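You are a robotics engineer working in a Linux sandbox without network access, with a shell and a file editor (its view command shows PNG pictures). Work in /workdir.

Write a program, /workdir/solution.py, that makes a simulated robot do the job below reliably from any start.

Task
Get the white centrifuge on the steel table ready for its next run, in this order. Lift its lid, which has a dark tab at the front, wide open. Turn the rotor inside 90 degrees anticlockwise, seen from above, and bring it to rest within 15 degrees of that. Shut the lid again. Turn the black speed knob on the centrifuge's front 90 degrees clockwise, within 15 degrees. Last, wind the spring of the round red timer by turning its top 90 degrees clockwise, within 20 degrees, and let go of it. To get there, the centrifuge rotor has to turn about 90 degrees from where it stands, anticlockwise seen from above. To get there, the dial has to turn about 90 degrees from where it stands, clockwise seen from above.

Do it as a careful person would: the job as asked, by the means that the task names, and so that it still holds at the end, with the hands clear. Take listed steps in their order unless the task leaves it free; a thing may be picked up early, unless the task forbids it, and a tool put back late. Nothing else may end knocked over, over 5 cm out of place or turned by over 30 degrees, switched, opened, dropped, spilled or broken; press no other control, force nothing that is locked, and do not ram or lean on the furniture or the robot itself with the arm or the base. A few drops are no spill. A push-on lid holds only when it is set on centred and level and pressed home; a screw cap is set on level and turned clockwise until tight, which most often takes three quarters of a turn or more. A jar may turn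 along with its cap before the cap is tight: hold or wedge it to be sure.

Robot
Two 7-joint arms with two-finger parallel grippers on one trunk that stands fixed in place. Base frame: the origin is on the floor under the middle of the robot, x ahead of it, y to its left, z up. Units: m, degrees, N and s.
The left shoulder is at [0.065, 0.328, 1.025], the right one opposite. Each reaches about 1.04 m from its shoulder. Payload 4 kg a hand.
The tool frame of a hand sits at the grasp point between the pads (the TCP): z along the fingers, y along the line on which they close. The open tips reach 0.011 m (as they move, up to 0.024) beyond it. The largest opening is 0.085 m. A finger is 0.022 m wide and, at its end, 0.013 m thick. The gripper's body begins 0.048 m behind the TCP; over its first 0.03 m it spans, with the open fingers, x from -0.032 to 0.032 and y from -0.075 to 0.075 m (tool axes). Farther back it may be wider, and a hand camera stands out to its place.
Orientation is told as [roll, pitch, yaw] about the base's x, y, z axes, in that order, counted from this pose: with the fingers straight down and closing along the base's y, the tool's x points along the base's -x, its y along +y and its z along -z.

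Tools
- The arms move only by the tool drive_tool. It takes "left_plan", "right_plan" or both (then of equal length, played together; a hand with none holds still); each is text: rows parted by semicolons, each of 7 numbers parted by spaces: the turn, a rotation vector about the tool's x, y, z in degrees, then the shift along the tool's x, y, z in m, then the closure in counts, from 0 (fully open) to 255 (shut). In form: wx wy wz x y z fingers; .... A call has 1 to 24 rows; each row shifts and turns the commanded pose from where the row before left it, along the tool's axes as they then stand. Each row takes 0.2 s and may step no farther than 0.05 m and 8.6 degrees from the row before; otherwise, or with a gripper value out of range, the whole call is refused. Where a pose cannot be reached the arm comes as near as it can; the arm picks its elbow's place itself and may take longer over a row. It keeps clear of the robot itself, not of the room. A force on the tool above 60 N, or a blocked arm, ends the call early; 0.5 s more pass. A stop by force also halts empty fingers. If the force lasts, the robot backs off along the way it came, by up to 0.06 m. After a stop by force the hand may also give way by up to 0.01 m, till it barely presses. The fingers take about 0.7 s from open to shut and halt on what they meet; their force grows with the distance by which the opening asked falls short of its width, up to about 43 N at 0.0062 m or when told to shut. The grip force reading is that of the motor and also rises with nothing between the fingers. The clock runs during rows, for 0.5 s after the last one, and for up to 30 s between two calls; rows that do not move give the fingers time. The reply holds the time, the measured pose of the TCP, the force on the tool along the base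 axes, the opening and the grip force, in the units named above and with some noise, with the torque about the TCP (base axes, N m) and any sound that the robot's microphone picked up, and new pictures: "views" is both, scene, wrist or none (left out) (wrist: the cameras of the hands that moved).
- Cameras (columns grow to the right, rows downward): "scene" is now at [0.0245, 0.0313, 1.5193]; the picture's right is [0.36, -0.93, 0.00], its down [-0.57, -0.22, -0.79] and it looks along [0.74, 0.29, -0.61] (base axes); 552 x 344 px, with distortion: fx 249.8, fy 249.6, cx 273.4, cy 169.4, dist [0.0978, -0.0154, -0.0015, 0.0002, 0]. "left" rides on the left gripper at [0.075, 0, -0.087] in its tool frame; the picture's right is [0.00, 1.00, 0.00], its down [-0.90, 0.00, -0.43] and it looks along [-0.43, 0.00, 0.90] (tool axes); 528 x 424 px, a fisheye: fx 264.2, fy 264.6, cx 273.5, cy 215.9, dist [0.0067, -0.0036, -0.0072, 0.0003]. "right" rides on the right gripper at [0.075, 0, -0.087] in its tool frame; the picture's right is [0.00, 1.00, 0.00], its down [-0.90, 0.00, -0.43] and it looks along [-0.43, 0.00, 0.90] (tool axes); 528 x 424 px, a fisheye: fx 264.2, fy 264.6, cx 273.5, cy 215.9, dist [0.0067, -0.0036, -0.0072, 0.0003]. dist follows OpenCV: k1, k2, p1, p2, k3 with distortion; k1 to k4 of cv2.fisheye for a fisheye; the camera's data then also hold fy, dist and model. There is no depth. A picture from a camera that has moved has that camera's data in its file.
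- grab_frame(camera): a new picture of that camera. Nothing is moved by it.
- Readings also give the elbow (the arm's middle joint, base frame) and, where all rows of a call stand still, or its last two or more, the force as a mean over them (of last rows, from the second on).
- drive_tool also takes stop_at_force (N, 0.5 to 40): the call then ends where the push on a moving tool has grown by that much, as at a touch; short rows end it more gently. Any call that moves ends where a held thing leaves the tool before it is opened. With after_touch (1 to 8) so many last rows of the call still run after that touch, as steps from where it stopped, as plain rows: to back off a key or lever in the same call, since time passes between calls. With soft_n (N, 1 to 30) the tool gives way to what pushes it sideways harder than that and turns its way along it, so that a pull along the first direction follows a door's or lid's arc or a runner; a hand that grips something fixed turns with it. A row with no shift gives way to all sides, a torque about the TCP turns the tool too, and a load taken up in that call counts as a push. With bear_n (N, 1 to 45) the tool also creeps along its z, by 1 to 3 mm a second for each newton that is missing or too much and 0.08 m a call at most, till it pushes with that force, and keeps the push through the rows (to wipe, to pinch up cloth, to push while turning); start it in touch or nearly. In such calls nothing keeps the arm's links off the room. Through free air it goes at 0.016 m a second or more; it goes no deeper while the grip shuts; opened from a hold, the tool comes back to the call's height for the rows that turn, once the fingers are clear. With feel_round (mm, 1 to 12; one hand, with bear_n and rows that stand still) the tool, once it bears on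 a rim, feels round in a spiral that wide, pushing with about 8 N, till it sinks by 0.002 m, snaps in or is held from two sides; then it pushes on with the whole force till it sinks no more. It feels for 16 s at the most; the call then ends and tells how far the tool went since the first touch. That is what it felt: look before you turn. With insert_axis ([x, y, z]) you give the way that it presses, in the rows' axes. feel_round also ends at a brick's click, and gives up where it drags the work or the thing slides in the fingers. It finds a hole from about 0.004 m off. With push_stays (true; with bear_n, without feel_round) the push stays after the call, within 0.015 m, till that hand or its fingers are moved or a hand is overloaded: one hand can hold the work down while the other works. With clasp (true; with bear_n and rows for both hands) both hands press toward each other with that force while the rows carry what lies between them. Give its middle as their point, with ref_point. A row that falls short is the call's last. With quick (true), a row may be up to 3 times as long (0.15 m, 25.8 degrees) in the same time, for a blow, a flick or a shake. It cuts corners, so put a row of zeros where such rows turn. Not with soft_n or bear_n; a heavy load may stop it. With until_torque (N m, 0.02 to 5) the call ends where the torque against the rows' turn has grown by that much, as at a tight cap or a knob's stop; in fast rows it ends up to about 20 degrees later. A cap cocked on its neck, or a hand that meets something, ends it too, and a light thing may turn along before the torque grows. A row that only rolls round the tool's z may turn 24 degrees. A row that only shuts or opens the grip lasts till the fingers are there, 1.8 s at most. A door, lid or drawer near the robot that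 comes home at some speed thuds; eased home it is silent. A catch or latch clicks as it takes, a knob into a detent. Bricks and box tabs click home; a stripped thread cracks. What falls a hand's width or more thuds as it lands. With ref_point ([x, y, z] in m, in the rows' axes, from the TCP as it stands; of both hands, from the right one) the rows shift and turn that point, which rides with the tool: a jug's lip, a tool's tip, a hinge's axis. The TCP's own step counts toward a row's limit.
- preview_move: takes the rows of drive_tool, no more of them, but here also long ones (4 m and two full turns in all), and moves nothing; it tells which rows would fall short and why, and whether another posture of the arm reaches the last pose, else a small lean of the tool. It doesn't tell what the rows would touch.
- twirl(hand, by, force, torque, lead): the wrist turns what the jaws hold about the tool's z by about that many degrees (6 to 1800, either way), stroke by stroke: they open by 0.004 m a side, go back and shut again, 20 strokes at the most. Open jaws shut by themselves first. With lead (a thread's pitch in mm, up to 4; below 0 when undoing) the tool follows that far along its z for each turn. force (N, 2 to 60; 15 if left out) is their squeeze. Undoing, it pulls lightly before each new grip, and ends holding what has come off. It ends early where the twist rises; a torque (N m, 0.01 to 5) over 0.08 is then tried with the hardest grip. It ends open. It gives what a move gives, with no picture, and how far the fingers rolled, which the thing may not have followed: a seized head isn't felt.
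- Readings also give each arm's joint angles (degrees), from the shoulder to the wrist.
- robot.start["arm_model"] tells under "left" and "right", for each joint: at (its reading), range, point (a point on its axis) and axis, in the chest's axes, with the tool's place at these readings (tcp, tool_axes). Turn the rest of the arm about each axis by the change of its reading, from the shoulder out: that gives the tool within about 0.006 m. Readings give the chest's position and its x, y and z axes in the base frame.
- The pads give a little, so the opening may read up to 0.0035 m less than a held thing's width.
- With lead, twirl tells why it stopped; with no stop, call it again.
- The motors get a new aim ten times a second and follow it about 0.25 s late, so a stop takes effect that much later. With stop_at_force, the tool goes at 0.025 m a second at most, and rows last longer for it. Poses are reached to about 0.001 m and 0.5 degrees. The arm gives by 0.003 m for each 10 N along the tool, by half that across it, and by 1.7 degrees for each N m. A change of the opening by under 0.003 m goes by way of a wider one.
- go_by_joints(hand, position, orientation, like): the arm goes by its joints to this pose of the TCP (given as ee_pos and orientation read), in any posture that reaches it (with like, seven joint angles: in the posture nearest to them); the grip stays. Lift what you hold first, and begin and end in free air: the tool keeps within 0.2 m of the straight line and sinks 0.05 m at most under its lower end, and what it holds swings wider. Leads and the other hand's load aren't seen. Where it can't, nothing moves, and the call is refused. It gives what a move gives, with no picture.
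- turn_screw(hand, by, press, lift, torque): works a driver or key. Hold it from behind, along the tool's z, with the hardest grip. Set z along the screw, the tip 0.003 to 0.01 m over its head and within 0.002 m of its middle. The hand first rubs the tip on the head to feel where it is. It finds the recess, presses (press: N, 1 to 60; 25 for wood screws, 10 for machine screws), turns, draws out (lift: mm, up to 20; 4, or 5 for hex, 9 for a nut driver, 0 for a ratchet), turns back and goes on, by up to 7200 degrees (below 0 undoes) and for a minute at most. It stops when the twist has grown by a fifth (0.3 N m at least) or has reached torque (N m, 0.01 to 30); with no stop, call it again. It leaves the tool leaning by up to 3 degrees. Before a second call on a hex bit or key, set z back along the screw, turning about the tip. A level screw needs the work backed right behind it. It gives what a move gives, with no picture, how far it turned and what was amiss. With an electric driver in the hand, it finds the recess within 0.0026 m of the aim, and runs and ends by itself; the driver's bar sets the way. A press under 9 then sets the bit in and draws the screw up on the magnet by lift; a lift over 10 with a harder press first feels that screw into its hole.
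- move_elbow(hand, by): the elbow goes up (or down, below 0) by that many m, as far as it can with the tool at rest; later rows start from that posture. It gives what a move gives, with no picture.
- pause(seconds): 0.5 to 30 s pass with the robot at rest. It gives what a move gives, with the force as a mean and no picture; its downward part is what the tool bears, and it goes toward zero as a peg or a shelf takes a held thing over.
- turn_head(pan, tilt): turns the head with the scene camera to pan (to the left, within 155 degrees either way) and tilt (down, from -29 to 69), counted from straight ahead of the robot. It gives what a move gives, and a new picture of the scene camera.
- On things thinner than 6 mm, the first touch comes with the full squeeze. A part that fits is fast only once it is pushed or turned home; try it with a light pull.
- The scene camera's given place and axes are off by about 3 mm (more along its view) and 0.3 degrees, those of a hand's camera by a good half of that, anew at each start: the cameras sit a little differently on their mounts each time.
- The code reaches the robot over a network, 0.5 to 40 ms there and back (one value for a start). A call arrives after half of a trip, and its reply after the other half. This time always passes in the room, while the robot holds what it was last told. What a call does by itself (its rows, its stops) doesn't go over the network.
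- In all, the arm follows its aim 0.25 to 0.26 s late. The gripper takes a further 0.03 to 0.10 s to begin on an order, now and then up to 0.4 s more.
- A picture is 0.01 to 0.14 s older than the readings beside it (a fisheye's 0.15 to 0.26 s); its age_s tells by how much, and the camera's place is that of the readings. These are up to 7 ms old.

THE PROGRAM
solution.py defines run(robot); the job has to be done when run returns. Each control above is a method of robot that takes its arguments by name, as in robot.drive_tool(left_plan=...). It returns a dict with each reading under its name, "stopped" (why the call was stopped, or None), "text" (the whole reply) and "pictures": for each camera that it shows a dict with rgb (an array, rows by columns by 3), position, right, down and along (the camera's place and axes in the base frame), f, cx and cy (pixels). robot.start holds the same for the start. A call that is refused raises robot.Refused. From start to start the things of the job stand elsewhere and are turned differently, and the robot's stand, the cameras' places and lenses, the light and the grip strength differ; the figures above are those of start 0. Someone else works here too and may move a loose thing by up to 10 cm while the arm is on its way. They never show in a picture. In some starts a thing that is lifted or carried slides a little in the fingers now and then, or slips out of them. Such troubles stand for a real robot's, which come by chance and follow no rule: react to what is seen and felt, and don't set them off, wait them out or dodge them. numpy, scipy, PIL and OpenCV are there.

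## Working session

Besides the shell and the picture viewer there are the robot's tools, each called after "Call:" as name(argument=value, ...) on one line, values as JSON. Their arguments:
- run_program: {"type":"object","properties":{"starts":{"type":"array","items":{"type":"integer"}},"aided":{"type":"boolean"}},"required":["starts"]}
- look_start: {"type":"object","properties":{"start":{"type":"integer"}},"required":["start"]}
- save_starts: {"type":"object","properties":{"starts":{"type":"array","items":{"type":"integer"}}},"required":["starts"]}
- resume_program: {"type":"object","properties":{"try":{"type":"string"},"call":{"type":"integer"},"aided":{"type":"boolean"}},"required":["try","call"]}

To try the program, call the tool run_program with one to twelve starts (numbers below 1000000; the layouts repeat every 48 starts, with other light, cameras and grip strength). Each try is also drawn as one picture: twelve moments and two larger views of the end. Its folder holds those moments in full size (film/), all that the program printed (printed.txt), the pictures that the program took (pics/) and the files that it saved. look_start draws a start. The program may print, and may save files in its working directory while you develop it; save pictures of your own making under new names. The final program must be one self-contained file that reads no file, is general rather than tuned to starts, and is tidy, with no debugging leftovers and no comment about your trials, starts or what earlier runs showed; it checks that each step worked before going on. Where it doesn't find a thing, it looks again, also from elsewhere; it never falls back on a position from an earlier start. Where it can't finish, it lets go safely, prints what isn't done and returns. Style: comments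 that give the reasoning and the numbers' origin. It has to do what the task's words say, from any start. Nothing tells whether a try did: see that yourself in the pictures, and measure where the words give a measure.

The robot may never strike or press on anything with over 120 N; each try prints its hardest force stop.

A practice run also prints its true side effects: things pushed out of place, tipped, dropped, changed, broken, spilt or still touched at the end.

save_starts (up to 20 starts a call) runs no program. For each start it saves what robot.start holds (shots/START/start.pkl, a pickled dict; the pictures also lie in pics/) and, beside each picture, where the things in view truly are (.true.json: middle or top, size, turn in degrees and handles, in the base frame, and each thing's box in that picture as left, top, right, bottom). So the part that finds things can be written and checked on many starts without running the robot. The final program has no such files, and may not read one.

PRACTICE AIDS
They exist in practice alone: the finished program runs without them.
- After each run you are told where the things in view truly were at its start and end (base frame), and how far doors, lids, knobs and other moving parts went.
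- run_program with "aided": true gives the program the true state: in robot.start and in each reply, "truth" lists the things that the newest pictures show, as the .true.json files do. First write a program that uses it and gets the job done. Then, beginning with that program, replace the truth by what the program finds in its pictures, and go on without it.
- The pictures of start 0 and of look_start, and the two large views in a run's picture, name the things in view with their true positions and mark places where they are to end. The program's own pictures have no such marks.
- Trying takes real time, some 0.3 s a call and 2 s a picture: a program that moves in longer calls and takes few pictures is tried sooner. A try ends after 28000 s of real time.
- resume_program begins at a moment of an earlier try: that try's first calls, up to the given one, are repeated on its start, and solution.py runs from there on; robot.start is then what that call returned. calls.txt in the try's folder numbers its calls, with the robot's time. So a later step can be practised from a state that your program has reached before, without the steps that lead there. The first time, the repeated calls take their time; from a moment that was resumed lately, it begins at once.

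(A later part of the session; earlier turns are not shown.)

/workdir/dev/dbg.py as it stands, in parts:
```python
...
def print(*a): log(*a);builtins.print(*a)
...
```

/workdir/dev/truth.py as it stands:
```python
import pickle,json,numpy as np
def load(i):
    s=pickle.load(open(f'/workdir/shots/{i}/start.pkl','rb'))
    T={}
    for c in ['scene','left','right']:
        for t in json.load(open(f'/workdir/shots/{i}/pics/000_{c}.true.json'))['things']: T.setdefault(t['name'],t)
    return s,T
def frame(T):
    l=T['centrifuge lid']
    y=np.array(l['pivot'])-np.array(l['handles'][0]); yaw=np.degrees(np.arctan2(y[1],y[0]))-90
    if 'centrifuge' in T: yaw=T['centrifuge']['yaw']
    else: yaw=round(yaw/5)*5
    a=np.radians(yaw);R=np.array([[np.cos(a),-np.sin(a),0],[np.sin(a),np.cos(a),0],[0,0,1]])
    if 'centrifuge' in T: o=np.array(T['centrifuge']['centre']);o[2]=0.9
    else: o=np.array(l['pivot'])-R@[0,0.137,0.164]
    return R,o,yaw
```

```bash
cd /workdir/dev; cat p6_steps.py
```

```text
# ---------------------------------------------------------------- the lid
# No arm reaches far enough to swing round with the lid, so a pinched tab would have to pivot in the
# pads, where it creeps and jams. Instead the lid rests on the finger tips by its own weight.

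PRONG = 0.020      # an opening at which both tips fit under the 70 mm tab
FORK = 0.065       # an opening that takes the 26 mm lid at a skew, with room on both sides
ON_TAB = 0.009     # how far the tips go under the 14 mm tab


def prop(lid, pitch, lap=ON_TAB, width=PRONG):
    """The tool (centrifuge's frame), its fingers pitched up from level, with their tips bearing the
    lid at this angle, `lap` in from the tab's outer edge."""
    slant = np.radians(lid + pitch)
    fingers = np.array([0, np.cos(slant), np.sin(slant)])
    up = np.cross(X, fingers)
    level = np.interp(lap, [ON_TAB, 0.024], [TAB_LOW[2], HINGE[2]])  # from the tab to the lid itself
    # Below a slant of 0 the tab's edge lies on the fingers' sides; above 90 their lower corners lead.
    level += lap * np.tan(min(slant, 0)) + 0.022 * min(fingers[1], 0)
    corner = np.array([0, TAB_LOW[1] + lap, level])
    return lid_turn(lid) @ tool_pose(corner - 0.011 * up - tip_reach(width) * fingers, fingers, up)


def fork(lid, side, camera, top, bottom, hook):
    """The tool (centrifuge's frame) with the lid loose between its fingers, the near tip bearing it.
    The hand comes from the left (side -1) or the right, at the (slew, pitch) `top` while the lid is up
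    and `bottom` when it is down, and rolls with the lid. Up, the far finger reaches 14 mm round the
    side edge, `hook` from the corner. Lower down, the near tip goes by the corner to the tab."""
    slew, pitch = np.interp(lid, [25, 73], [bottom[0], top[0]]), np.interp(lid, [10, 60], [bottom[1], top[1]])
    fingers = (lid_turn(-lid) @ turn(Z, side * slew) @ turn(X, pitch))[:3, 1]
    ahead, slant = unit(fingers * [1, 1, 0]), np.arcsin(fingers[2])
    edge = np.array([side * (BODY[0] - 0.014), hook - BODY[1], HINGE[2]]) + FORK * np.sin(slant) * ahead
    corner = [side * (BODY[0] - 0.022), 0.022 - BODY[1], HINGE[2]]
    # Under the tab, its edge lies on the pad if the fingers slant down; else it lies on their tip.
    y = TAB_LOW[1] + ON_TAB - 0.011 * abs(ahead[0])
    tab = [0, y, TAB_LOW[2] + np.tan(min(slant, 0)) * ON_TAB / max(ahead[1], 0.3)]
    behind_tab = [side * 0.02, y + 0.018, HINGE[2] + np.tan(min(slant, 0)) * 0.013 / max(ahead[1], 0.3)]
    tip = [np.interp(lid, [28, 38, 56, 73], v) for v in zip(tab, behind_tab, corner, edge)]
    across = np.cross(ahead, Z)
    place = tip + np.cross(across, fingers) * FORK / 2 - tip_reach(FORK) * fingers
    return lid_turn(lid) @ tool_pose(place, fingers, camera * side * across)


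def feel_lid(hand, bench, pitch):
    """A hand camera sits some mm off its given place, too much for the tab, the nut and the knob.
    A light touch of the open tips on the lid's top, and one on its front, take that out."""
    axes = prop(0, pitch)[:3, :3]
    for edge, spot, way in ((-0.011, [0, -BODY[1] + 0.02, LID_TOP], -Z), (0.011, [0, -BODY[1], 0.178], Y)):
        corner = np.array([edge, 0, tip_reach(OPEN)])
        far, near, beyond = (bench.frame @ pose(axes, spot + way * d - axes @ corner) for d in (-0.04, -0.01, 0.012))
        hand.drive([far, near])
        if hand.drive(beyond, speed=0.006, stop_at_force=2.5):
            raise Trouble("the lid is not felt where it is seen")
        bench.relocate(bench.frame @ shift(way * ((bench.local(apply(hand.pose(), corner)) - spot) @ way)))
        hand.drive(far)


def swing_lid(hand, arc, speed):
    """Take the lid along the arc. It would slam if it were left half way, so a swing that is stopped
    is undone before the fingers leave."""
    if not hand.drive(arc[0], stop_at_force=10):
        raise Trouble("the fingers met something on their way to the lid")
    try:
        hand.drive(arc, speed=speed, spin=25)
    except Trouble:
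        reached = int(np.argmin([distance(m, hand.aim) for m in arc]))
        hand.drive(arc[reached::-1], speed=0.03)
        raise


def open_lid(rig):
    bench, options = rig.bench, []
    if bench.lid == LID_OPEN:
        return
    lids = np.linspace(-1, LID_OPEN - 1.5, 21)  # from 5 mm under the tab to 7 mm short of the stop
    for low, high in itertools.product((-12, -25, -35, -45, -52, -60), (-30, -15, 0, 15)):
        pitches = np.linspace(low, high, len(lids))
        # Once the fingers are steep enough to act as a ramp, their tips slide in under the lid itself.
        arc = [prop(lid, pitch, np.interp(lid + pitch, [60, 85], [ON_TAB, 0.024])) for lid, pitch in zip(lids, pitches)]
        poses = [back(prop(0, low, 0), 0.09), *arc, back(arc[-1], 0.09)]
        options.append(Option([bench.frame @ m for m in poses], 0.02 * abs(low + 25) + 0.01 * abs(high + 15),
                              [0, *lids, LID_OPEN], arc=arc, pitch=low))
    hand, option = rig.begin(options, "the lid's tab")
    hand.grip(OPEN)
    frame = find_machine([hand.look()], 0, bench.frame[2, 3])
    if frame is None or distance(frame, bench.frame) > 0.03:
        raise Trouble("the centrifuge is not where it was seen")
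    bench.relocate(frame)
    feel_lid(hand, bench, option.pitch)
    arc = [bench.frame @ m for m in option.arc]
    hand.drive(back(arc[0], 0.035), PRONG, rest=2)
    swing_lid(hand, arc, 0.09)
    bench.lid = LID_OPEN  # past the upright, it leans back to its stop
    hand.drive(hand.aim, rest=2)
    hand.drive(back(hand.aim, 0.09))
    hand.grip(OPEN)
    confirm(hand.look(), [RAISED_TAB], bench.frame, "the open lid's tab", 0.012)


def shut_lid(rig):
    bench, options = rig.bench, []
    if bench.lid == 0:
        return
    tops = [(56, -12), (56, 3), (56, 15), (72, -12), (72, 3)]
    bottoms = [(0, -12), (0, -30), (0, -46), (20, -12), (20, -30), (20, -44), (35, -10), (35, -25), (35, -38)]
    for side, camera, top, bottom, hook in itertools.product((-1, 1), (-1, 1), tops, bottoms, (0.03, 0.13, 0.19)):
        first = LID_OPEN - np.degrees(0.009 / (HINGE[1] + BODY[1] - hook))  # the near tip 9 mm off the lid
        lids = [first, 90, 81, 73, 67, 62, 56, 50, 44, 38, 33, 28, 21, 14, 8, 2.5, -1.2]
        arc = [bench.frame @ fork(lid, side, camera, top, bottom, hook) for lid in lids]
        options.append(Option([back(arc[0], 0.09), *arc, back(arc[-1], 0.09)], 0.01 * abs(bottom[1] + 20) + 3 * hook,
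                              [LID_OPEN, *lids[:-1], 0, 0], arc=arc))
    hand, option = rig.begin(options, "the lid's edge")
    hand.grip(FORK)
    hand.drive(back(option.arc[0], 0.04))
    swing_lid(hand, option.arc[:-1], 0.07)
    hand.drive(option.arc[-1], speed=0.008)  # eased home
    bench.lid = 0
    hand.drive(option.way[-1])
    hand.grip(OPEN)
    confirm(hand.look(), [TAB, WINDOW, DISPLAY, KNOB_PATCH], bench.frame, "the shut lid's tab", 0.01)


# ---------------------------------------------------------------- the three round parts

SQUEEZE = 0.007  # the opening asked falls this short of a thing's width: about the full grip force
STROKE = 32.0  # short enough for any reach, and told apart from no turn on a rotor with 8 holes


class RoundPart:
    """Something to be pinched and turned about its axis, stroke by stroke, with a look after each.
    Its frame has z along the axis, toward the hand, and its origin on the plane that the finger tips
    have to stay off. A hold is (tilt of the fingers from the axis, direction of that lean, +1 or -1
    for the camera toward that plane or toward the axis); the pads are parallel to the axis in all."""
    press = 0

    def __init__(self, rig):
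        self.rig, self.bench = rig, rig.bench
        self.turned = 0.0   # anticlockwise, seen from the hand
        self.rolled = 0.0   # what the hand has done since the last look
        self.last = None    # the marks at that look

    def grasp(self, hold, angle=0.0):
        tilt, lean, side = hold
        t = np.radians(tilt)
        fingers, outward = -np.array([np.sin(t), 0, np.cos(t)]), np.array([np.cos(t), 0, -np.sin(t)])
        # The pads' lowest corner is 3 mm off the plane, placed so that they cover most of the part.
        corner = np.array([np.interp(tilt, [0, 45, 90], [0.011, 0.002, -0.007]), 0, 0.003])
        place = corner - 0.011 * outward - tip_reach(2 * self.radius) * fingers
        return self.frame() @ turn(Z, lean + angle) @ tool_pose(place, fingers, side * outward)

    def lookout(self, hold):
        return back(self.grasp(hold), 0.08)

    def sweep(self, hold, by=STROKE):
        """From the lookout in to the part, round with it, and out again."""
        arc = [self.grasp(hold, a) for a in np.linspace(-by / 2, by / 2, 5)]
        return [self.lookout(hold), back(arc[0], 0.04), *arc, back(arc[-1], 0.04), self.lookout(hold)]

    def room(self, way):
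        return self.bench.hand_room(way, self.opening, without=self.touches)

    def options(self, way_of):
        """The holds for which way_of(hold) leaves the hand 5 mm of room; 18 mm is ample."""
        options = []
        for hold in itertools.product(self.tilts, self.leans, self.sides):
            way = way_of(hold)
            room = self.room(way)
            if room > 0.005:
                options.append(Option(way, 150 * max(0.018 - room, 0) + self.cost(*hold), hold=hold))
        return options

    def cost(self, tilt, lean, side):
        return 0.02 * tilt

    def approach(self, way_of, ready=None):
        """Have a hand at the lookout, with a fresh look that leaves its way as planned. `ready` is the
        (hand, option) that is there already."""
        for _ in range(4):
            hand, option = ready or self.rig.begin(self.options(way_of), f"the {self.name}")
            if hand.width != self.opening:
                hand.grip(self.opening)
            marks = self.marks(hand.look())
            if self.rolled:
                self.turned += self.followed(marks)
            self.last, self.rolled = marks, 0.0
            way = way_of(option.hold)
            if distance(way[0], option.way[0]) < 0.025 and self.room(way) > 0.002:
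                return hand, option
            ready = None
        raise Trouble(f"the way to the {self.name} keeps changing")

    def followed(self, marks):
        return turn_between(self.last, marks, self.rolled)

    def take(self, hand, grasp):
        hand.drive(back(grasp, 0.04))
        if not hand.drive(grasp, stop_at_force=8):
            raise Trouble(f"the fingers met something on their way to the {self.name}")
        hand.grip(2 * self.radius - SQUEEZE)
        if not hand.holds():
            raise Trouble(f"the fingers missed the {self.name}")

    def leave(self, hand, lookout):
        hand.grip(self.opening)
        hand.drive(back(hand.aim, 0.04))
        hand.aim = hand.pose()  # bearing down shifts the commanded pose by an untold amount
        hand.drive(lookout)

    def stroke(self, hand, hold, by):
        _, _, *arc, _, lookout = self.sweep(hold, by)
        posture, gripped = hand.joints(), None
        try:
            self.take(hand, arc[0])
            gripped, bear = hand.pose(), {}
            if self.press:
                bear = dict(bear_n=self.press, insert_axis=(hand.aim[:3, :3].T @ -Z).tolist())
                arc = arc[:1] * 4 + arc  # a second for the push to build up
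            hand.drive(arc, spin=20, rest=3, **bear)  # the rows at rest bring the part to a stand
        finally:
            if gripped is not None:
                roll = Rotation.from_matrix(hand.pose()[:3, :3] @ gripped[:3, :3].T).as_rotvec(degrees=True)
                self.rolled = roll @ self.frame()[:3, 2]
            self.leave(hand, lookout)
        if np.abs(hand.joints() - posture).max() > 0.25:  # the elbow wanders from stroke to stroke
            hand.hop(posture)

    def turn(self):
        ready = None
        for _ in range(7):
            ready = hand, option = self.approach(self.sweep, ready)
            left = self.goal - self.turned
            if abs(left) < 5:
                return
            self.stroke(hand, option.hold, left / np.ceil(abs(left) / STROKE))
        raise Trouble(f"the {self.name} slips")

    def see_machine(self, picture, patches):
        """The machine's frame as this picture shows it. Within the camera's own error, the frame that
        was felt stays the better one to move by."""
        seen = confirm(picture, patches, self.bench.frame, f"the {self.name}")
        if distance(seen, self.bench.frame) > 0.007:
            self.bench.relocate(seen)
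        return seen


class Rotor(RoundPart):
    """Turned by the nut on its hub; its tube holes show how far."""
    name, goal, radius, opening, touches = "rotor", 90.0, NUT_RADIUS, 0.045, ("nut",)
    tilts, leans, sides = (0, 12, 22, 30, 36), range(0, 360, 20), (1, -1)

    def frame(self):
        return self.bench.frame @ shift([0, 0, ROTOR_TOP])

    def marks(self, picture):
        holes = [(radius, 0.112) for radius in np.arange(0.046, 0.056, 0.002)]
        return marks_of(unroll(picture, picture.dark, self.see_machine(picture, [WELL_PATCH]), holes), 2.5, 9)


class Knob(RoundPart):
    """It sits too low for a level hand, so the fingers come from above. Its white pointer shows how
    far it has turned."""
    name, goal, radius, opening, touches = "speed knob", -90.0, KNOB_RADIUS, 0.040, ("knob",)
    tilts, leans, sides = (40, 47, 53, 58, 62, 65), range(-32, 33, 8), (-1,)
    axes = np.column_stack([Z, -X, -Y])

    def frame(self):
        return self.bench.frame @ pose(self.axes, [KNOB[0], -BODY[1], KNOB[2]])

    def marks(self, picture):
        face = self.see_machine(picture, [KNOB_PATCH, DISPLAY]) @ pose(self.axes, KNOB)
        pointer = [(radius, 0.0033) for radius in (0.005, 0.006, 0.007, 0.008)]  # it stands proud of the rim
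        return marks_of(unroll(picture, picture.dark, face, pointer), 4, 40)


class Timer(RoundPart):
    """It stands loose, and its own weight does not keep its base from turning along with the top;
    pressed on the table with 10 N it stays. It runs back as it ticks, hence 2 degrees to spare.
    The scale under its cap shows how far it has turned, to a camera that is low enough."""
    name, goal, radius, opening, touches = "timer", -92.0, 0.031, OPEN, ("timer",)
    tilts, leans, sides = (0, 15, 30, 38, 45, 55), range(0, 360, 20), (1, -1)
    press = 10

    def frame(self):
        return shift(self.bench.timer + [0, 0, 0.038])

    def lookout(self, hold):
        """High enough to clear the timer, wherever it may be put meanwhile."""
        tool = back(self.grasp(hold), 0.07)
        lowest = apply(tool, hand_skin(OPEN, 0.03))[:, 2].min() - self.bench.timer[2]
        return shift(Z * max(TIMER_TOP + 0.03 - lowest, 0)) @ tool

    def cost(self, tilt, lean, side):
        return 0.05 * abs(tilt - 42) + 2 * (side < 0)

    def marks(self, picture):
        place = find_timer(picture, self.bench)
        if place is None:
            self.bench.timer = None
            raise Trouble("the timer is not seen where it should be")
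        facing = circle(1, 0, n=360) @ unit((picture.place - place) * [1, 1, 0]) > 0.55
        scale = unroll(picture, picture.dark, shift(place), [(self.radius, z) for z in np.arange(0.040, 0.048, 0.002)])
        pointer = unroll(picture, picture.red, shift(place), [(self.radius, z) for z in (0.024, 0.026, 0.028)])
        pointer = marks_of(np.where(facing, pointer, np.nan), 1, 10).mean(axis=0)
        return marks_of(np.where(facing, scale, np.nan), 2.5, 14), pointer

    def followed(self, marks):
        """The top's turn, less that of the base where its red pointer is in view."""
        top = turn_between(self.last[0], marks[0], self.rolled)
        before, after = np.nan_to_num([self.last[1], marks[1]])
        if min(before.max(), after.max()) > 0.04:
            return top - wrap(np.argmax(after) - np.argmax(before))
        return top

    def slide(self, place):
        """Slide it over the table; it is never lifted, so it cannot fall."""
        def way_of(hold):
            there, grasp = shift(place - self.bench.timer), self.grasp(hold)
            return [self.lookout(hold), back(grasp, 0.04), grasp, there @ grasp, there @ back(grasp, 0.04),
                    there @ self.lookout(hold)]

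        hand, option = self.approach(way_of)
        _, _, grasp, end, _, lookout = way_of(option.hold)
        try:
            self.take(hand, grasp)
            hand.drive(end, speed=0.04)
        finally:
            self.leave(hand, lookout)
        self.marks(hand.look())
        if np.linalg.norm(self.bench.timer - place) > 0.02:
            raise Trouble("the timer has not gone where it was slid")
```

```bash
cd /workdir/dev; cat p7_job.py dbg.py; cat sum.py log.sh; cat vis.py
```

```text
# ---------------------------------------------------------------- looking round

def aim_head(rig, point):
    to = point - rig.robot.start["pictures"]["scene"]["position"]
    rig.call("turn_head", pan=float(np.degrees(np.arctan2(to[1], to[0]))),
             tilt=float(np.clip(np.degrees(np.arctan2(-to[2], np.hypot(*to[:2]))), 0, 65)))


def look_all(rig):
    return [rig.hands[0].look(), rig.look("right"), rig.look("scene")]


def first_views(rig):
    """Ever wider looks, by moves that are safe before anything is known: the hands only go up."""
    yield [Picture(rig, camera, data) for camera, data in rig.robot.start["pictures"].items()]
    raised = [shift(0.14 * Z) @ hand.aim for hand in rig.hands]
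    for pan in (None, 0, 45, -45):
        for hand, tool in zip(rig.hands, raised):
            # Tipped forward, a hand's camera sees the bench over its fingers.
            place = tool[:3, 3]
            with contextlib.suppress(Trouble):
                hand.drive([shift(0.14 * Z) @ hand.aim] * (pan is None)
                           + [turn(Z, 0.6 * (pan or 0), place) @ turn(Y, -30, place) @ tool])
        if pan is not None:
            rig.call("turn_head", pan=pan, tilt=35)
        yield look_all(rig)


def later_views(rig):
    aim_head(rig, apply(rig.bench.frame, [0.1, 0, 0.15]))
    yield look_all(rig)
    for hand in rig.hands:
        hand.park()
    yield look_all(rig)


def find_bench(rig):
    for pictures in first_views(rig):
        for height in BENCH_HEIGHT + np.array([0, -0.03, 0.03]):
            frame = find_machine(pictures, 0, height)
            if frame is not None:
                rig.bench = Bench(frame)
                for picture in pictures:
                    rig.note_timer(picture)
                return
    raise Trouble("the centrifuge is not to be seen")


def take_stock(rig):
    """After trouble: see where the centrifuge is, and whether its lid is up or down."""
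    bench = rig.bench
    for pictures in later_views(rig):
        for lid in MACHINE:
            frame = find_machine(pictures, lid, bench.frame[2, 3])
            if frame is not None:
                bench.lid = lid
                if distance(frame, bench.frame) > 0.02:
                    bench.relocate(frame)
                return
    raise Trouble("the centrifuge is not to be seen")


def locate_timer(rig):
    """With the head if that will do; else a hand looks down beside, before and behind the machine."""
    bench = rig.bench
    if bench.timer is not None:
        return
    for _ in later_views(rig):
        if bench.timer is not None:
            return
    for spot in ([0.28, 0.05], [0.3, -0.22], [-0.05, -0.24], [-0.2, 0.05], [0.6, -0.24]):
        views = [bench.frame @ shift([*spot, 0]) @ turn(Z, lean) @ turn(Y, tilt) @ back(pose(TOOL_DOWN), 0.28)
                 for lean in range(0, 360, 30) for tilt in (0, 20, 35)]
        with contextlib.suppress(Trouble):
            options = [Option([view], 0) for view in views if bench.hand_room([view], OPEN) > 0.05]
            rig.begin(options, "a view of the table")[0].look()
        if bench.timer is not None:
            return
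    raise Trouble("the timer is not to be seen")


# ---------------------------------------------------------------- the job

class Job:
    """The steps in their order. Each can be taken up again where trouble has cut it short."""

    def __init__(self, rig):
        self.rig, self.bench = rig, rig.bench
        self.rotor, self.knob, self.timer = Rotor(rig), Knob(rig), Timer(rig)
        self.timer_home = None  # where the timer belongs, while it is slid aside
        self.steps = [lambda: open_lid(rig), self.turn_rotor, lambda: shut_lid(rig), self.turn_knob, self.wind_timer]

    def turn_rotor(self):
        open_lid(self.rig)
        self.rotor.turn()

    def clear_knob(self):
        """If the timer leaves no hand room at the knob, slide it to the nearest place where it does."""
        bench, knob, place = self.bench, self.knob, self.bench.timer
        if place is None or self.rig.choose(knob.options(knob.sweep)):
            return
        aside = None
        try:
            bench.timer = None
            for _, _, option, _ in self.rig.choose(knob.options(knob.sweep))[:1]:
                way = knob.sweep(option.hold)
                enough = min(knob.room(way) - 0.001, 0.015)
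                for far in (0.04, 0.06, 0.08, 0.10, 0.13):
                    for bench.timer in circle(far, place, *bench.frame[:3, :2].T, n=12):
                        # In front of the machine, 25 mm from it, and 10 mm inside the table's edge.
                        if aside is None and -0.257 < bench.local(bench.timer)[1] < -0.2 and knob.room(way) > enough:
                            aside = bench.timer
        finally:
            bench.timer = place
        if aside is None:
            raise Trouble("no arm has room at the speed knob")
        if self.timer_home is None:
            self.timer_home = place
        self.timer.slide(aside)

    def turn_knob(self):
        self.clear_knob()
        self.knob.turn()

    def wind_timer(self):
        locate_timer(self.rig)
        if self.timer_home is not None:
            self.timer.slide(self.timer_home)
            self.timer_home = None
        self.timer.turn()


def let_go(rig):
    """Open any hand that holds something, and draw back one that is close to anything."""
    for hand in rig.hands:
        with contextlib.suppress(Trouble, rig.robot.Refused):
            hand.aim = hand.pose()
            if hand.holds():
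                hand.grip(min(float(hand.read("grip_width")) + 0.02, OPEN))
            if rig.bench.hand_room([hand.aim], hand.width) < 0.025:
                hand.drive(back(hand.aim, 0.06), speed=0.05)


def go_home(rig):
    for hand in rig.hands:
        with contextlib.suppress(Trouble, rig.robot.Refused):
            if rig.bench.hand_room([hand.pose()], hand.width) < 0.12:
                hand.travel(hand.home)


STEPS = ["opening the lid", "turning the rotor", "shutting the lid", "turning the speed knob", "winding the timer"]


def run(robot):
    warnings.filterwarnings("ignore", "Gimbal lock")  # level fingers: any of the equal angles will do
    rig, done = Rig(robot), 0
    try:
        find_bench(rig)
        job = Job(rig)
        for name, step in zip(STEPS, job.steps):
            for tries_left in (3, 2, 1, 0):
                try:
                    step()
                    break
                except (Trouble, robot.Refused) as trouble:
                    print(f"While {name}: {trouble}")
                    let_go(rig)
                    if not tries_left:
                        raise
                    take_stock(rig)
            done += 1
        print(f"Done: rotor {job.rotor.turned:.0f} degrees anticlockwise, speed knob {-job.knob.turned:.0f} and "
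              f"timer {-job.timer.turned:.0f} degrees clockwise, lid shut.")
    except (Trouble, robot.Refused) as trouble:
        print(f"Given up ({trouble}). Not done: {', '.join(STEPS[done:])}.")
    if rig.bench is not None:
        go_home(rig)
import pickle,time,warnings,builtins
_LOG=open('log.txt','w')
def log(*a): builtins.print(*a,file=_LOG,flush=True)
def print(*a): log(*a);builtins.print(*a)
warnings.filterwarnings('ignore')
np.set_printoptions(suppress=True,linewidth=200,precision=4)
def _truth(r):
    return {t['name'].split()[-1]:round(t['now'],1) for t in r.get('truth',[]) if 'now' in t and t['name'] in ('centrifuge lid','centrifuge rotor','centrifuge speed knob','dial')}|{'timer':(t['centre'][:2],t['yaw'],t['tilt']) for t in r.get('truth',[]) if t['name']=='lab timer'}
_call=Rig.call
def call(self,name,**a):
    try: r=_call(self,name,**a)
    except self.robot.Refused as e:
        log('REFUSED',name,e);raise
    self.n=getattr(self,'n',0)+1
    h=a.get('hand') or ('left' if 'left_plan' in a else 'right' if 'right_plan' in a else None)
    extra=[l for l in r['text'].split('\n') if not l.startswith(('left_','right_','left joints','right joints','time_s','chest','head','pictures','truth','stops so'))]
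    if name=='preview_move': log('#%d preview'%self.n,r['text'])
    elif h and self.bench is not None:
        H=[x for x in self.hands if x.side==h][0];Ri=self.bench.frame[:3,:3].T
        dq='' if 'like' not in a else 'dq%d'%np.abs(np.array(a['like'])-H.read('joint angles')).max()
        log('#%d %s %s t%.0f'%(self.n,name[:2],h[0],r['time_s']),(self.bench.local(H.read('ee_pos'))*1e3).round(1),'F',(Ri@H.read('contact_force')).round(1),'M',(Ri@H.read('wrist_torque')).round(2),'w%.1f g%.0f'%(H.read('grip_width')*1e3,H.read('gripper_force')),H.read('joint angles').round().astype(int).tolist(),dq,*extra,_truth(r) or '')
    elif name!='grab_frame': log('#%d'%self.n,name,a,*extra,_truth(r) or '')
    else:
        p=r['pictures'][a['camera']]
        pickle.dump(({**p,'camera':a['camera'],'reply':{k:v for k,v in self.reply.items() if k not in('pictures','truth','text')}},None if self.bench is None else self.bench.frame,r.get('truth')),open('s%03d.pkl'%self.n,'wb'));log('#%d snap'%self.n,a['camera'],_truth(r) or '')
    return r
Rig.call=call
def true_bench(r):
    Th={t['name']:t for t in r['truth']}
    l=Th['centrifuge lid'];y=np.array(l['pivot'])-np.array(l['handles'][0]);yaw=round((np.degrees(np.arctan2(y[1],y[0]))-90)/45)*45
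    R=turn(Z,yaw)[:3,:3]
    b=Bench(pose(R,Th['centrifuge']['centre'][:2]+[0.9] if 'centrifuge' in Th else np.array(l['pivot'])-R@HINGE))
    if 'dial' in Th: b.timer=np.array(Th['dial']['centre'][:2]+[0.9])
    return b
def view(cam,at,up=(0,0,1)):
    a=unit(np.array(at)-cam);u=np.array(up,float);u=unit(u-a*(a@u));d=-u;r=np.cross(d,a)
    Rc=np.c_[r,d,a];Rt=np.c_[[0,1,0],[-0.9035,0,-0.4286],[-0.4286,0,0.9035]]
    R=Rc@Rt.T;return pose(R,np.array(cam)-R@[0.075,0,-0.087])

_begin=Rig.begin
def _bg(s,o,what,hands=None):
    t=time.process_time();H,o2=_begin(s,o,what,hands);log('PLAN',what,H.side,getattr(o2,'hold',None) or [np.round(s.bench.frame[:3,:3].T@o2.way[i][:3,2],2) for i in (0,-1)],'%d options %.1fs cost %.1f'%(len(o),time.process_time()-t,o2.cost));return H,o2
Rig.begin=_bg
_park=Hand.park
def _pk(s): log('PLAN park',s.side);return _park(s)
Hand.park=_pk
_tb=turn_between
def turn_between(a,b,rolled):
    r=_tb(a,b,rolled)
    def lk(k):
        x=np.roll(a,k,axis=1);m=np.isfinite(x+b);return x[m]@b[m]/(np.linalg.norm(x[m])*np.linalg.norm(b[m])+1e-9)
    A=np.arange(round(min(rolled,0))-5,round(max(rolled,0))+6);S=np.array([lk(k) for k in A]);far=np.abs(A-rolled)>12
    log('TURN rolled %.1f -> %.1f; best %d %.2f, far %.2f'%(rolled,r,A[S.argmax()],S.max(),S[far].max() if far.any() else 0));return r
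_tf=Timer.followed
def _f2(s,m):
    r=_tf(s,m);log('TURN timer %.1f pointer %.3f %.3f'%(r,np.nanmax(s.last[1]),np.nanmax(m[1])));return r
Timer.followed=_f2
_rel=Bench.relocate
def _r2(s,f):
    D=np.linalg.inv(s.frame)@f;log('RELOC',(D[:3,3]*1e3).round(1),'%.2f'%np.degrees(np.arctan2(D[1,0],D[0,0])),'->',f[:3,3],'%.2f'%np.degrees(np.arctan2(f[1,0],f[0,0])));_rel(s,f)
Bench.relocate=_r2
import sys,re,glob,numpy as np
for d in sorted(glob.glob('/workdir/runs/%s_start*'%sys.argv[1]),key=lambda d:int(d.split('start')[-1])):
    L=open(d+'/log.txt').read().split('\n');out=[];ph='';mx={};turns={}
    for l in L:
        if l.startswith('PLAN') and 'park' not in l:
            ph=re.match(r"PLAN (?:the |a )(.*?) (left|right)",l);h=re.search(r'\((\d+), (-?\d+), (-?1)\)',l);ph=ph.group(1).replace("lid's ",'').replace('speed ','')+ph.group(2)[0].upper()+('(%s,%s,%s)'%h.groups() if h else '')
        m=re.search(r'F \[([^\]]*)\]',l)
        if m: mx[ph]=max(mx.get(ph,0),np.linalg.norm(np.array(m.group(1).split(),float)))
        m=re.match(r'TURN rolled (\S+) -> (\S+); best (\S+) (\S+),',l)
        if m: turns.setdefault(ph,[]).append('%.0f/%s%s'%(abs(float(m.group(1))),m.group(3).lstrip('-'),'' if float(m.group(4))>0.6 else '?'))
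        if re.search('thud|click|crack|REFUSED|While|Given|fall short|passed its|left the tool|out of reach|blocked',l): out.append(l[:40]+' .. '+l[-110:] if len(l)>150 else l)
        m=re.search(r'dq(\d+)',l)
        if m and int(m.group(1))>10: out.append('dq'+m.group(1))
    print(d.split('start')[-1],' '.join('%s %.0fN%s'%(k,v,' '+','.join(turns[k]) if k in turns else '') for k,v in mx.items()),*out,sep='\n    ' if out else ' ')
#!/bin/bash
# log.sh file from to
sed -n "$2,$3p" $1/log.txt | grep -v -E 'snap|pause' | sed -e 's/the commanded pose.*{/{/' -e "s/'//g" -e 's/stopped in row/STOP/' -e 's/(left hand): the force on the tool//' -e 's/(right hand): the force on the tool//' | cut -c1-${4:-230}
# offline helpers: load the program's parts and rebuild Picture objects from saved data
import sys,os,glob,re,pickle,time,warnings,types
sys.path.insert(0,'/workdir/dev');warnings.filterwarnings('ignore')
exec(compile(''.join(open(f).read() for f in sorted(glob.glob('/workdir/dev/p[0-9]*_*.py'))),'/tmp/all.py','exec'))
open('/tmp/all.py','w').write(''.join(open(f).read() for f in sorted(glob.glob('/workdir/dev/p[0-9]*_*.py'))))
import truth as TR
np.set_printoptions(suppress=True,linewidth=200,precision=4)
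def start_rig(i):
    s,T=TR.load(i);rig=Rig(types.SimpleNamespace(start=s));R,o,_=TR.frame(T);return rig,pose(R,o),T
def start_pics(rig): return [mk(rig,c,rig.reply['pictures'][c]) for c in('scene','left','right')]
def mk(rig,c,d):
    P=Picture(rig,c,d);P.d=d;return P
_R={}
def snap(f,width=0.085):
    """(Picture, true frame, truth dict) of a saved snap"""
    d,C,T=pickle.load(open(f,'rb'));i=int(re.search(r'start(\d+)',f).group(1))
    if i%48 not in _R: _R[i%48]=start_rig(i%48)
    rig,F,_=_R[i%48];rig.reply=dict(rig.robot.start);cam=d.get('camera')
    if 'reply' in d: rig.reply.update(d['reply']);P=mk(rig,cam,d)
    else:
        hands=rig.hands
        if d['model']=='fisheye':
            Rt=np.c_[[0,1,0],[-0.9035,0,-0.4286],[-0.4286,0,0.9035]];R=np.c_[d['right'],d['down'],d['along']]@Rt.T
            rig.reply.update(left_ee_pos=d['position']-R@[0.075,0,-0.087],left_orientation=Rotation.from_matrix(R@TOOL_DOWN).as_euler('xyz',degrees=True),left_grip_width=width)
            rig.hands=hands[:1]
        else: rig.hands=[]
        P=mk(rig,'left',d);rig.hands=hands
    P.frame=C
    return P,F,{t['name']:t for t in T or []}
def err(F,G):
    D=np.linalg.inv(F)@G;return np.r_[D[:3,3]*1e3,np.degrees(np.arctan2(D[1,0],D[0,0]))].round(2)
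def draw(P,patches,F,sc=2,crop=None):
    im=P.d['rgb'][...,::-1].copy();im[np.isnan(P.dark)]=im[np.isnan(P.dark)]//2+np.uint8([80,0,0]);im=cv2.resize(im,None,fx=sc,fy=sc,interpolation=cv2.INTER_CUBIC)
    for pa in patches:
        pts,n=P.outline(apply(F,pa.corners))
        if len(pts) and pa.faces(P,F):
            for q in (P.project(pts)+0.5)*sc-0.5:
                if np.abs(q).max()<5000: cv2.circle(im,(int(round(q[0])),int(round(q[1]))),0,(0,255,255),-1)
    if crop:
        c=((P.project(apply(F,crop[0]))+0.5)*sc).astype(int);h=crop[1]*sc;im=cv2.getRectSubPix(im,(2*h,2*h),(float(c[0]),float(c[1])))
    return im
def save(ims,cols,f='/tmp/m.png'):
    h=max(i.shape[0] for i in ims);w=max(i.shape[1] for i in ims);M=np.zeros((h*-(-len(ims)//cols),w*cols,3),np.uint8)
    for k,i in enumerate(ims): M[h*(k//cols):h*(k//cols)+i.shape[0],w*(k%cols):w*(k%cols)+i.shape[1]]=i if i.ndim==3 else i[...,None]
    cv2.imwrite(f,M)
```

```bash
cd /workdir/dev; cat /tmp/v7.py; ls ../runs | tail -30; python3 sum.py 028
```

```text
exec(open('/workdir/dev/vis.py').read())
D=[]
for f in sorted(glob.glob('/workdir/runs/02[07]_start*/s*.pkl')):
    P,F,T=snap(f,0.04)
    if not P.fisheye or 'centrifuge speed knob' not in T: continue
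    k=apply(F,KNOB);v=k-P.place
    if np.linalg.norm(v)<0.22 and unit(v)@P.axes[2]>0.98: D.append((P,confirm(P,[KNOB_PATCH,DISPLAY],F,''),T['centrifuge speed knob']['now']))
print(len(D))
for dy in (0,0.0005,0.001,0.0015,0.002,0.003):
  for rs in ((0.005,0.006,0.007),(0.006,0.007,0.008),(0.004,0.006,0.008)):
    e=[]
    for P,G,a in D:
        m=-marks_of(unroll(P,P.dark,G@pose(Knob.axes,KNOB),[(r,dy) for r in rs]),6,40).mean(0);e.append(wrap(-np.argmax(m)-a))
    e=np.array(e);A=np.array([d[2] for d in D]);print(dy,rs,[(int(e[s].mean().round()),int(np.abs(e[s]).max())) for s in (A<10,(A>10)&(A<45),(A>45)&(A<75),A>75)])
023_start0
023_start19
023_start29
023_start4
024_start0
024_start10
024_start19
024_start29
024_start30
024_start4
024_start5
024_start8
025_start0
025_start10
025_start19
025_start29
025_start30
025_start4
026_start0
027_start1
027_start4
027_start7
028_start48
028_start50
028_start57
028_start58
028_start67
028_start70
028_start77
028_start78
48
     1N tabL 2N rotorL(22,180,1) 3N 30/31,29/30,28/28 edgeL 3N knobR(65,24,-1) 5N 30/27,32/28,18/18,17/18 timerR(45,180,1) 11N 31/30,31/33,29/30?
    dq29
    dq24
    dq24
    dq25
    dq25
    dq25
    dq11
50  2N tabL 3N rotorL(22,180,1) 5N 30/31,30/30,29/27 edgeL 3N knobR(53,-16,-1) 3N 30/31,29/28,31/29 timerR(45,280,1) 11N 30/31,31/32,29/28
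57  1N tabR 2N rotorR(12,280,-1) 5N 30/31,29/29,30/30 edgeR 2N knobR(58,-16,-1) 5N 30/30,30/28,32/26 timerR(38,180,1) 10N 31/32,30/31,29/31
58  2N tabL 2N rotorL(12,200,-1) 4N 30/30,30/32,28/28 edgeL 3N knobL(58,-16,-1) 6N 30/30,30/28,32/31 timerL(45,200,1) 11N 30/30,31/30?,31/33
67  1N tabL 2N rotorL(0,340,-1) 3N 30/29,30/30,31/31 edgeL 3N knobL(47,0,-1) 5N 30/31,30/28,31/29 timerL(45,240,1) 10N 31/31,30/31,31/31
70  1N tabR 1N rotorR(12,300,-1) 4N 30/30,30/30,30/30 edgeR 2N knobR(53,16,-1) 4N 30/31,29/28,31/28 timerR(30,280,1) 11N 31/30,31/31,17/16,19/18
77
     1N tabL 1N rotorL(22,260,-1) 4N 30/30,30/29,31/32 edgeL 3N knobL(53,-8,-1) 4N 30/31,29/25,17/16,18/15 timerR(38,200,1) 11N 31/32,30/31?,30/31
    REFUSED go_by_joints it found no way there; nothing moved
78
     1N tabL 2N rotorL(12,200,1) 4N 30/29,31/31,30/30 edgeR 2N knobR(47,-8,-1) 5N 30/31,30/28,31/30 timerR(30,240,1) 11N 30/30,31/34?,31/32
    dq62
    dq68
    dq13
```

```bash
cd /workdir/dev; for s in 48 78; do echo == $s; grep -n -E 'PLAN|dq[1-9][0-9]' ../runs/028_start$s/log.txt | cut -c1-220; done; ls ../runs/028_start48 | head -30
```

```text
== 48
1:PLAN park right
12:PLAN the lid's tab left [array([ 0.  ,  0.91, -0.42]), array([ 0.  ,  0.97, -0.26])] 24 options 3.1s cost 0.0
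40:PLAN the rotor left (22, 180, 1) 136 options 0.5s cost 0.4
75:#66 go l t112 [-183.4  181.6  506. ] F [ 0.2  0.4 -0.2] M [0.   0.   0.02] w44.5 g0 [-22, 1, -19, 89, -116, -17, -45] dq10 
76:#67 go l t114 [-172.4  180.7  502.3] F [-0.   0.1 -1.4] M [0.01 0.01 0.  ] w44.5 g0 [-27, 1, -14, 94, -101, 9, -66] dq29 
77:#68 go l t116 [-168.9  165.4  472.4] F [-0.1  0.4  0. ] M [-0.04  0.02 -0.06] w44.5 g0 [-30, 2, -12, 96, -92, 21, -78] dq24 
78:#69 go l t118 [-170.2  153.6  450.1] F [-0.9  0.2 -0.3] M [ 0.02  0.02 -0.04] w44.5 g0 [-31, 2, -10, 97, -88, 28, -84] dq24 
79:#70 go l t120 [-175.2  138.7  427.3] F [0.6 1.  0.8] M [ 0.03  0.01 -0.02] w44.5 g0 [-33, 2, -9, 98, -83, 35, -91] dq25 
80:#71 go l t122 [-175.   138.8  427.4] F [ 0.4 -1.   0.6] M [0.01 0.03 0.01] w44.5 g0 [-33, 2, -9, 98, -83, 35, -91] dq25 
81:#72 go l t124 [-175.   138.8  427.4] F [ 0.4 -0.2 -0.4] M [ 0.02  0.04 -0.03] w44.5 g0 [-33, 2, -9, 98, -83, 35, -91] dq25 
89:PLAN the lid's edge left [array([ 0.81,  0.55, -0.21]), array([ 0.52,  0.74, -0.42])] 540 options 3.8s cost 0.1
100:PLAN park left
111:PLAN the speed knob right (65, 24, -1) 1 options 0.6s cost 3.2
160:PLAN the timer right (45, 180, 1) 74 options 0.6s cost 0.2
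199:#175 go r t277 [  87.2 -443.2  358.9] F [0.3 0.6 0.5] M [ 0.03 -0.03  0.04] w85.3 g0 [49, -3, -16, 101, 62, 89, 100] dq11 
== 78
6:PLAN the lid's tab left [array([ 0.  ,  0.5 , -0.87]), array([ 0.  ,  0.97, -0.26])] 24 options 1.6s cost 0.7
33:PLAN the rotor left (12, 200, 1) 136 options 1.1s cost 0.2
67:PLAN park left
71:#62 go r t101 [380.7  58.4 545.4] F [-0.2  0.7 -0.7] M [ 0.02 -0.   -0.01] w85.1 g0 [-16, 18, -21, 72, -85, 52, -97] dq62 
73:#64 go r t106 [162.5 124.8 406. ] F [-0.  -0.2  0.9] M [ 0.01 -0.01  0.02] w85.1 g0 [2, 40, -40, 69, -103, 22, -62] dq68 
77:#68 go r t112 [177.9 138.9 405. ] F [-0.4 -0.2  0.1] M [-0.01 -0.03  0.01] w85.1 g0 [-10, 56, -78, 68, -48, 0, -90] dq13 
80:PLAN the lid's edge right [array([-0.83,  0.56,  0.05]), array([-0.56,  0.81, -0.17])] 540 options 2.5s cost 0.2
91:PLAN park left
99:PLAN the speed knob right (47, -8, -1) 38 options 0.9s cost 0.9
141:PLAN the timer right (30, 240, 1) 46 options 1.0s cost 0.6
calls.txt
film
film.png
log.txt
pics
printed.txt
s013.pkl
s028.pkl
s037.pkl
s046.pkl
s055.pkl
s064.pkl
s089.pkl
s102.pkl
s111.pkl
s120.pkl
s129.pkl
s138.pkl
s146.pkl
s155.pkl
s164.pkl
s173.pkl
solution.py
```

```bash
cd /workdir/dev; sed -n 70,90p ../runs/028_start48/log.txt | cut -c1-200; echo; sed -n 66,82p ../runs/028_start78/log.txt | cut -c1-200; grep -B3 -A3 REFUSED ../runs/028_start77/log.txt | cut -c1-200; sed -n 60,80p ../runs/028_start48/calls.txt | cut -c1-300
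```

```text
#62 dr l t100 [-35.3   0.1 222.4] F [ 0.2 -0.1 -0.6] M [ 0.01 -0.01  0.02] w44.5 g0 [-24, 41, -69, 59, -147, -79, 14]  
#63 pause {'seconds': 0.5} 
#64 snap left 
TURN rolled 28.5 -> 28.0; best 28 0.76, far -0.08
#65 go l t110 [-156.2  110.7  405.7] F [-0.4 -0.1  0.3] M [-0.01 -0.01  0.  ] w44.5 g0 [-25, 5, -38, 81, -138, -48, -15] dq0 
#66 go l t112 [-183.4  181.6  506. ] F [ 0.2  0.4 -0.2] M [0.   0.   0.02] w44.5 g0 [-22, 1, -19, 89, -116, -17, -45] dq10 
#67 go l t114 [-172.4  180.7  502.3] F [-0.   0.1 -1.4] M [0.01 0.01 0.  ] w44.5 g0 [-27, 1, -14, 94, -101, 9, -66] dq29 
#68 go l t116 [-168.9  165.4  472.4] F [-0.1  0.4  0. ] M [-0.04  0.02 -0.06] w44.5 g0 [-30, 2, -12, 96, -92, 21, -78] dq24 
#69 go l t118 [-170.2  153.6  450.1] F [-0.9  0.2 -0.3] M [ 0.02  0.02 -0.04] w44.5 g0 [-31, 2, -10, 97, -88, 28, -84] dq24 
#70 go l t120 [-175.2  138.7  427.3] F [0.6 1.  0.8] M [ 0.03  0.01 -0.02] w44.5 g0 [-33, 2, -9, 98, -83, 35, -91] dq25 
#71 go l t122 [-175.   138.8  427.4] F [ 0.4 -1.   0.6] M [0.01 0.03 0.01] w44.5 g0 [-33, 2, -9, 98, -83, 35, -91] dq25 
#72 go l t124 [-175.   138.8  427.4] F [ 0.4 -0.2 -0.4] M [ 0.02  0.04 -0.03] w44.5 g0 [-33, 2, -9, 98, -83, 35, -91] dq25 
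#73 go l t125 [-128.3  140.8  561.6] F [-0.2  0.2 -0.1] M [-0.01 -0.   -0.03] w44.5 g0 [-27, 3, -11, 83, -77, 27, -91] dq7 
#74 go l t128 [-78.4 177.6 505.8] F [ 0.  -0.7 -0.4] M [-0.01 -0.03  0.01] w44.5 g0 [-49, 15, -49, 83, -83, 10, -74] dq0 
#75 go l t129 [-91.6 196.  500.9] F [-0.6 -0.9  0.2] M [-0.01 -0.01 -0.03] w44.5 g0 [-62, 26, -76, 83, -88, -5, -61] dq2 
#76 go l t131 [-148.3  181.5  491.4] F [ 1.1 -0.3 -0.2] M [ 0.02 -0.01  0.02] w44.5 g0 [-76, 38, -103, 88, -95, -20, -46] dq1 
#77 go l t132 [-175.3  138.5  427.1] F [-0.8  0.5 -0.9] M [ 0.02 -0.05 -0.02] w44.5 g0 [-84, 41, -110, 97, -104, -24, -39] dq4 
#78 preview every row is in reach
#79 dr l t133 [-174.9  138.8  427.2] F [-0.1  0.4  0.1] M [-0.02  0.02 -0.03] w44.5 g0 [-84, 41, -110, 97, -104, -25, -39]  
PLAN the lid's edge left [array([ 0.81,  0.55, -0.21]), array([ 0.52,  0.74, -0.42])] 540 options 3.8s cost 0.1
#80 dr l t134 [-174.8  138.7  427.2] F [ 0.5  0.5 -0.2] M [0.04 0.03 0.02] w64.8 g0 [-84, 41, -110, 97, -104, -25, -39]  

TURN rolled 30.0 -> 30.0; best 30 0.74, far -0.05
PLAN park left
#59 go l t94 [-319.  -422.2  279.8] F [0.  0.4 0. ] M [-0.02  0.01  0.01] w44.5 g0 [-54, 0, 14, 82, 0, 98, -112] dq3 
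#60 go r t96 [ 531.  -109.3  369.7] F [ 0.6 -0.  -0.6] M [0.01 0.01 0.02] w85.1 g0 [-108, -6, -89, 77, -39, 84, -148] dq4 
#61 go r t98 [462.9 -46.7 509.4] F [-0.1  0.9  0.5] M [0.   0.01 0.01] w85.1 g0 [-77, 15, -87, 74, -39, 56, -132] dq3 
#62 go r t101 [380.7  58.4 545.4] F [-0.2  0.7 -0.7] M [ 0.02 -0.   -0.01] w85.1 g0 [-16, 18, -21, 72, -85, 52, -97] dq62 
#63 go r t103 [260.6  99.8 425.3] F [-0.5  0.4  0. ] M [ 0.04 -0.    0.04] w85.1 g0 [-13, 33, -46, 71, -64, 30, -100] dq1 
#64 go r t106 [162.5 124.8 406. ] F [-0.  -0.2  0.9] M [ 0.01 -0.01  0.02] w85.1 g0 [2, 40, -40, 69, -103, 22, -62] dq68 
#65 go r t108 [136.2 101.2 411.4] F [ 0.3  0.6 -0.1] M [0.01 0.01 0.02] w85.1 g0 [0, 42, -50, 68, -87, 16, -70] dq0 
#66 go r t109 [137.6 104.9 396.1] F [-0.4 -0.5 -0.1] M [ 0.01 -0.   -0.01] w85.1 g0 [-3, 47, -61, 68, -69, 10, -80] dq3 
#67 go r t111 [156.9 120.2 413. ] F [ 0.2  0.3 -0.8] M [-0.01 -0.01  0.02] w85.1 g0 [-7, 52, -74, 68, -49, 2, -92] dq3 
#68 go r t112 [177.9 138.9 405. ] F [-0.4 -0.2  0.1] M [-0.01 -0.03  0.01] w85.1 g0 [-10, 56, -78, 68, -48, 0, -90] dq13 
#69 preview every row is in reach
#70 dr r t113 [177.9 139.  405.1] F [ 0.3 -0.3  0.2] M [0.01 0.01 0.01] w85.1 g0 [-10, 56, -78, 68, -48, 0, -90]  
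PLAN the lid's edge right [array([-0.83,  0.56,  0.05]), array([-0.56,  0.81, -0.17])] 540 options 2.5s cost 0.2
#71 dr r t114 [177.9 139.  405.2] F [ 0.5 -0.7 -0.7] M [ 0.01 -0.03  0.02] w65.3 g0 [-10, 56, -78, 68, -48, 0, -90]  
#72 dr r t115 [136.2 166.9 408.2] F [-0.2  0.1  0.3] M [-0.01 -0.03  0.03] w65.3 g0 [1, 54, -65, 57, -50, 6, -94]  
#58 go l t90 [ 89.8 -89.1 273.9] F [-1.3  0.4  0.2] M [-0.01 -0.   -0.01] w45.4 g0 [-8, 46, -74, 47, 26, 81, -41] dq3 
#59 go l t92 [ 64.5 -62.7 260.5] F [ 0.8 -0.3 -0.1] M [ 0.03  0.02 -0.01] w45.4 g0 [-18, 54, -67, 51, -5, 73, -52] dq1 
#60 go l t94 [-26.8  22.5 277.9] F [ 0.6 -0.1 -0.8] M [0.   0.   0.01] w45.4 g0 [-30, 61, -59, 55, -36, 65, -63] dq1 
REFUSED go_by_joints it found no way there; nothing moved
#61 dr l t96 [-155.6   96.5  263. ] F [0.6 0.5 0.9] M [-0.02  0.03  0.02] w45.4 g0 [-39, 69, -60, 58, -50, 57, -72]  
#62 go l t98 [-176.5  124.8  288.4] F [ 0.5 -0.3 -0.5] M [0.03 0.02 0.04] w45.4 g0 [-38, 68, -56, 59, -68, 55, -77] dq0 
#63 preview every row is in reach
60 97.8 s drive_tool
61 98.7 s drive_tool
62 99.8 s drive_tool
63 100.8 s pause
64 100.8 s grab_frame
65 109.7 s go_by_joints
66 112.0 s go_by_joints
67 114.2 s go_by_joints
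68 116.1 s go_by_joints
69 117.9 s go_by_joints
70 119.8 s go_by_joints
71 121.7 s go_by_joints
72 123.5 s go_by_joints
73 125.1 s go_by_joints
74 127.5 s go_by_joints
75 129.3 s go_by_joints
76 131.2 s go_by_joints
77 132.4 s go_by_joints
78 132.4 s preview_move
79 133.1 s drive_tool
80 134.0 s drive_tool
```

```bash
cd /workdir/dev; sed -i 's/for dy in (0,0.0005,0.001,0.0015,0.002,0.003)/for dy in (0.0015,0.002,0.0025,0.003,0.0033)/' /tmp/v7.py; python3 /tmp/v7.py; python3 -c "
import pickle
s=pickle.load(open('/workdir/shots/0/start.pkl','rb'))
print(s['arm_model']['left']['range'])"
```

```text
40
0.0015 (0.005, 0.006, 0.007) [(2, 5), (7, 8), (9, 11), (9, 12)]
0.0015 (0.006, 0.007, 0.008) [(2, 5), (6, 7), (8, 9), (8, 11)]
0.0015 (0.004, 0.006, 0.008) [(2, 5), (7, 8), (8, 10), (8, 11)]
0.002 (0.005, 0.006, 0.007) [(2, 4), (6, 7), (6, 8), (6, 9)]
0.002 (0.006, 0.007, 0.008) [(1, 3), (5, 6), (6, 7), (6, 8)]
0.002 (0.004, 0.006, 0.008) [(1, 3), (5, 7), (6, 8), (6, 8)]
0.0025 (0.005, 0.006, 0.007) [(2, 3), (4, 6), (4, 6), (4, 7)]
0.0025 (0.006, 0.007, 0.008) [(1, 3), (3, 5), (4, 5), (3, 6)]
0.0025 (0.004, 0.006, 0.008) [(2, 3), (4, 5), (4, 6), (3, 6)]
0.003 (0.005, 0.006, 0.007) [(2, 3), (3, 4), (2, 4), (1, 5)]
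0.003 (0.006, 0.007, 0.008) [(1, 3), (2, 4), (1, 4), (1, 5)]
0.003 (0.004, 0.006, 0.008) [(2, 3), (2, 4), (2, 4), (1, 5)]
0.0033 (0.005, 0.006, 0.007) [(2, 4), (2, 4), (0, 7), (-1, 8)]
0.0033 (0.006, 0.007, 0.008) [(1, 3), (1, 3), (0, 6), (-1, 7)]
0.0033 (0.004, 0.006, 0.008) [(1, 3), (2, 3), (1, 6), (-1, 7)]
[[-175.0, 175.0], [-126.0, 126.0], [-175.0, 175.0], [2.0, 145.0], [-175.0, 175.0], [-117.0, 117.0], [-175.0, 175.0]]
```

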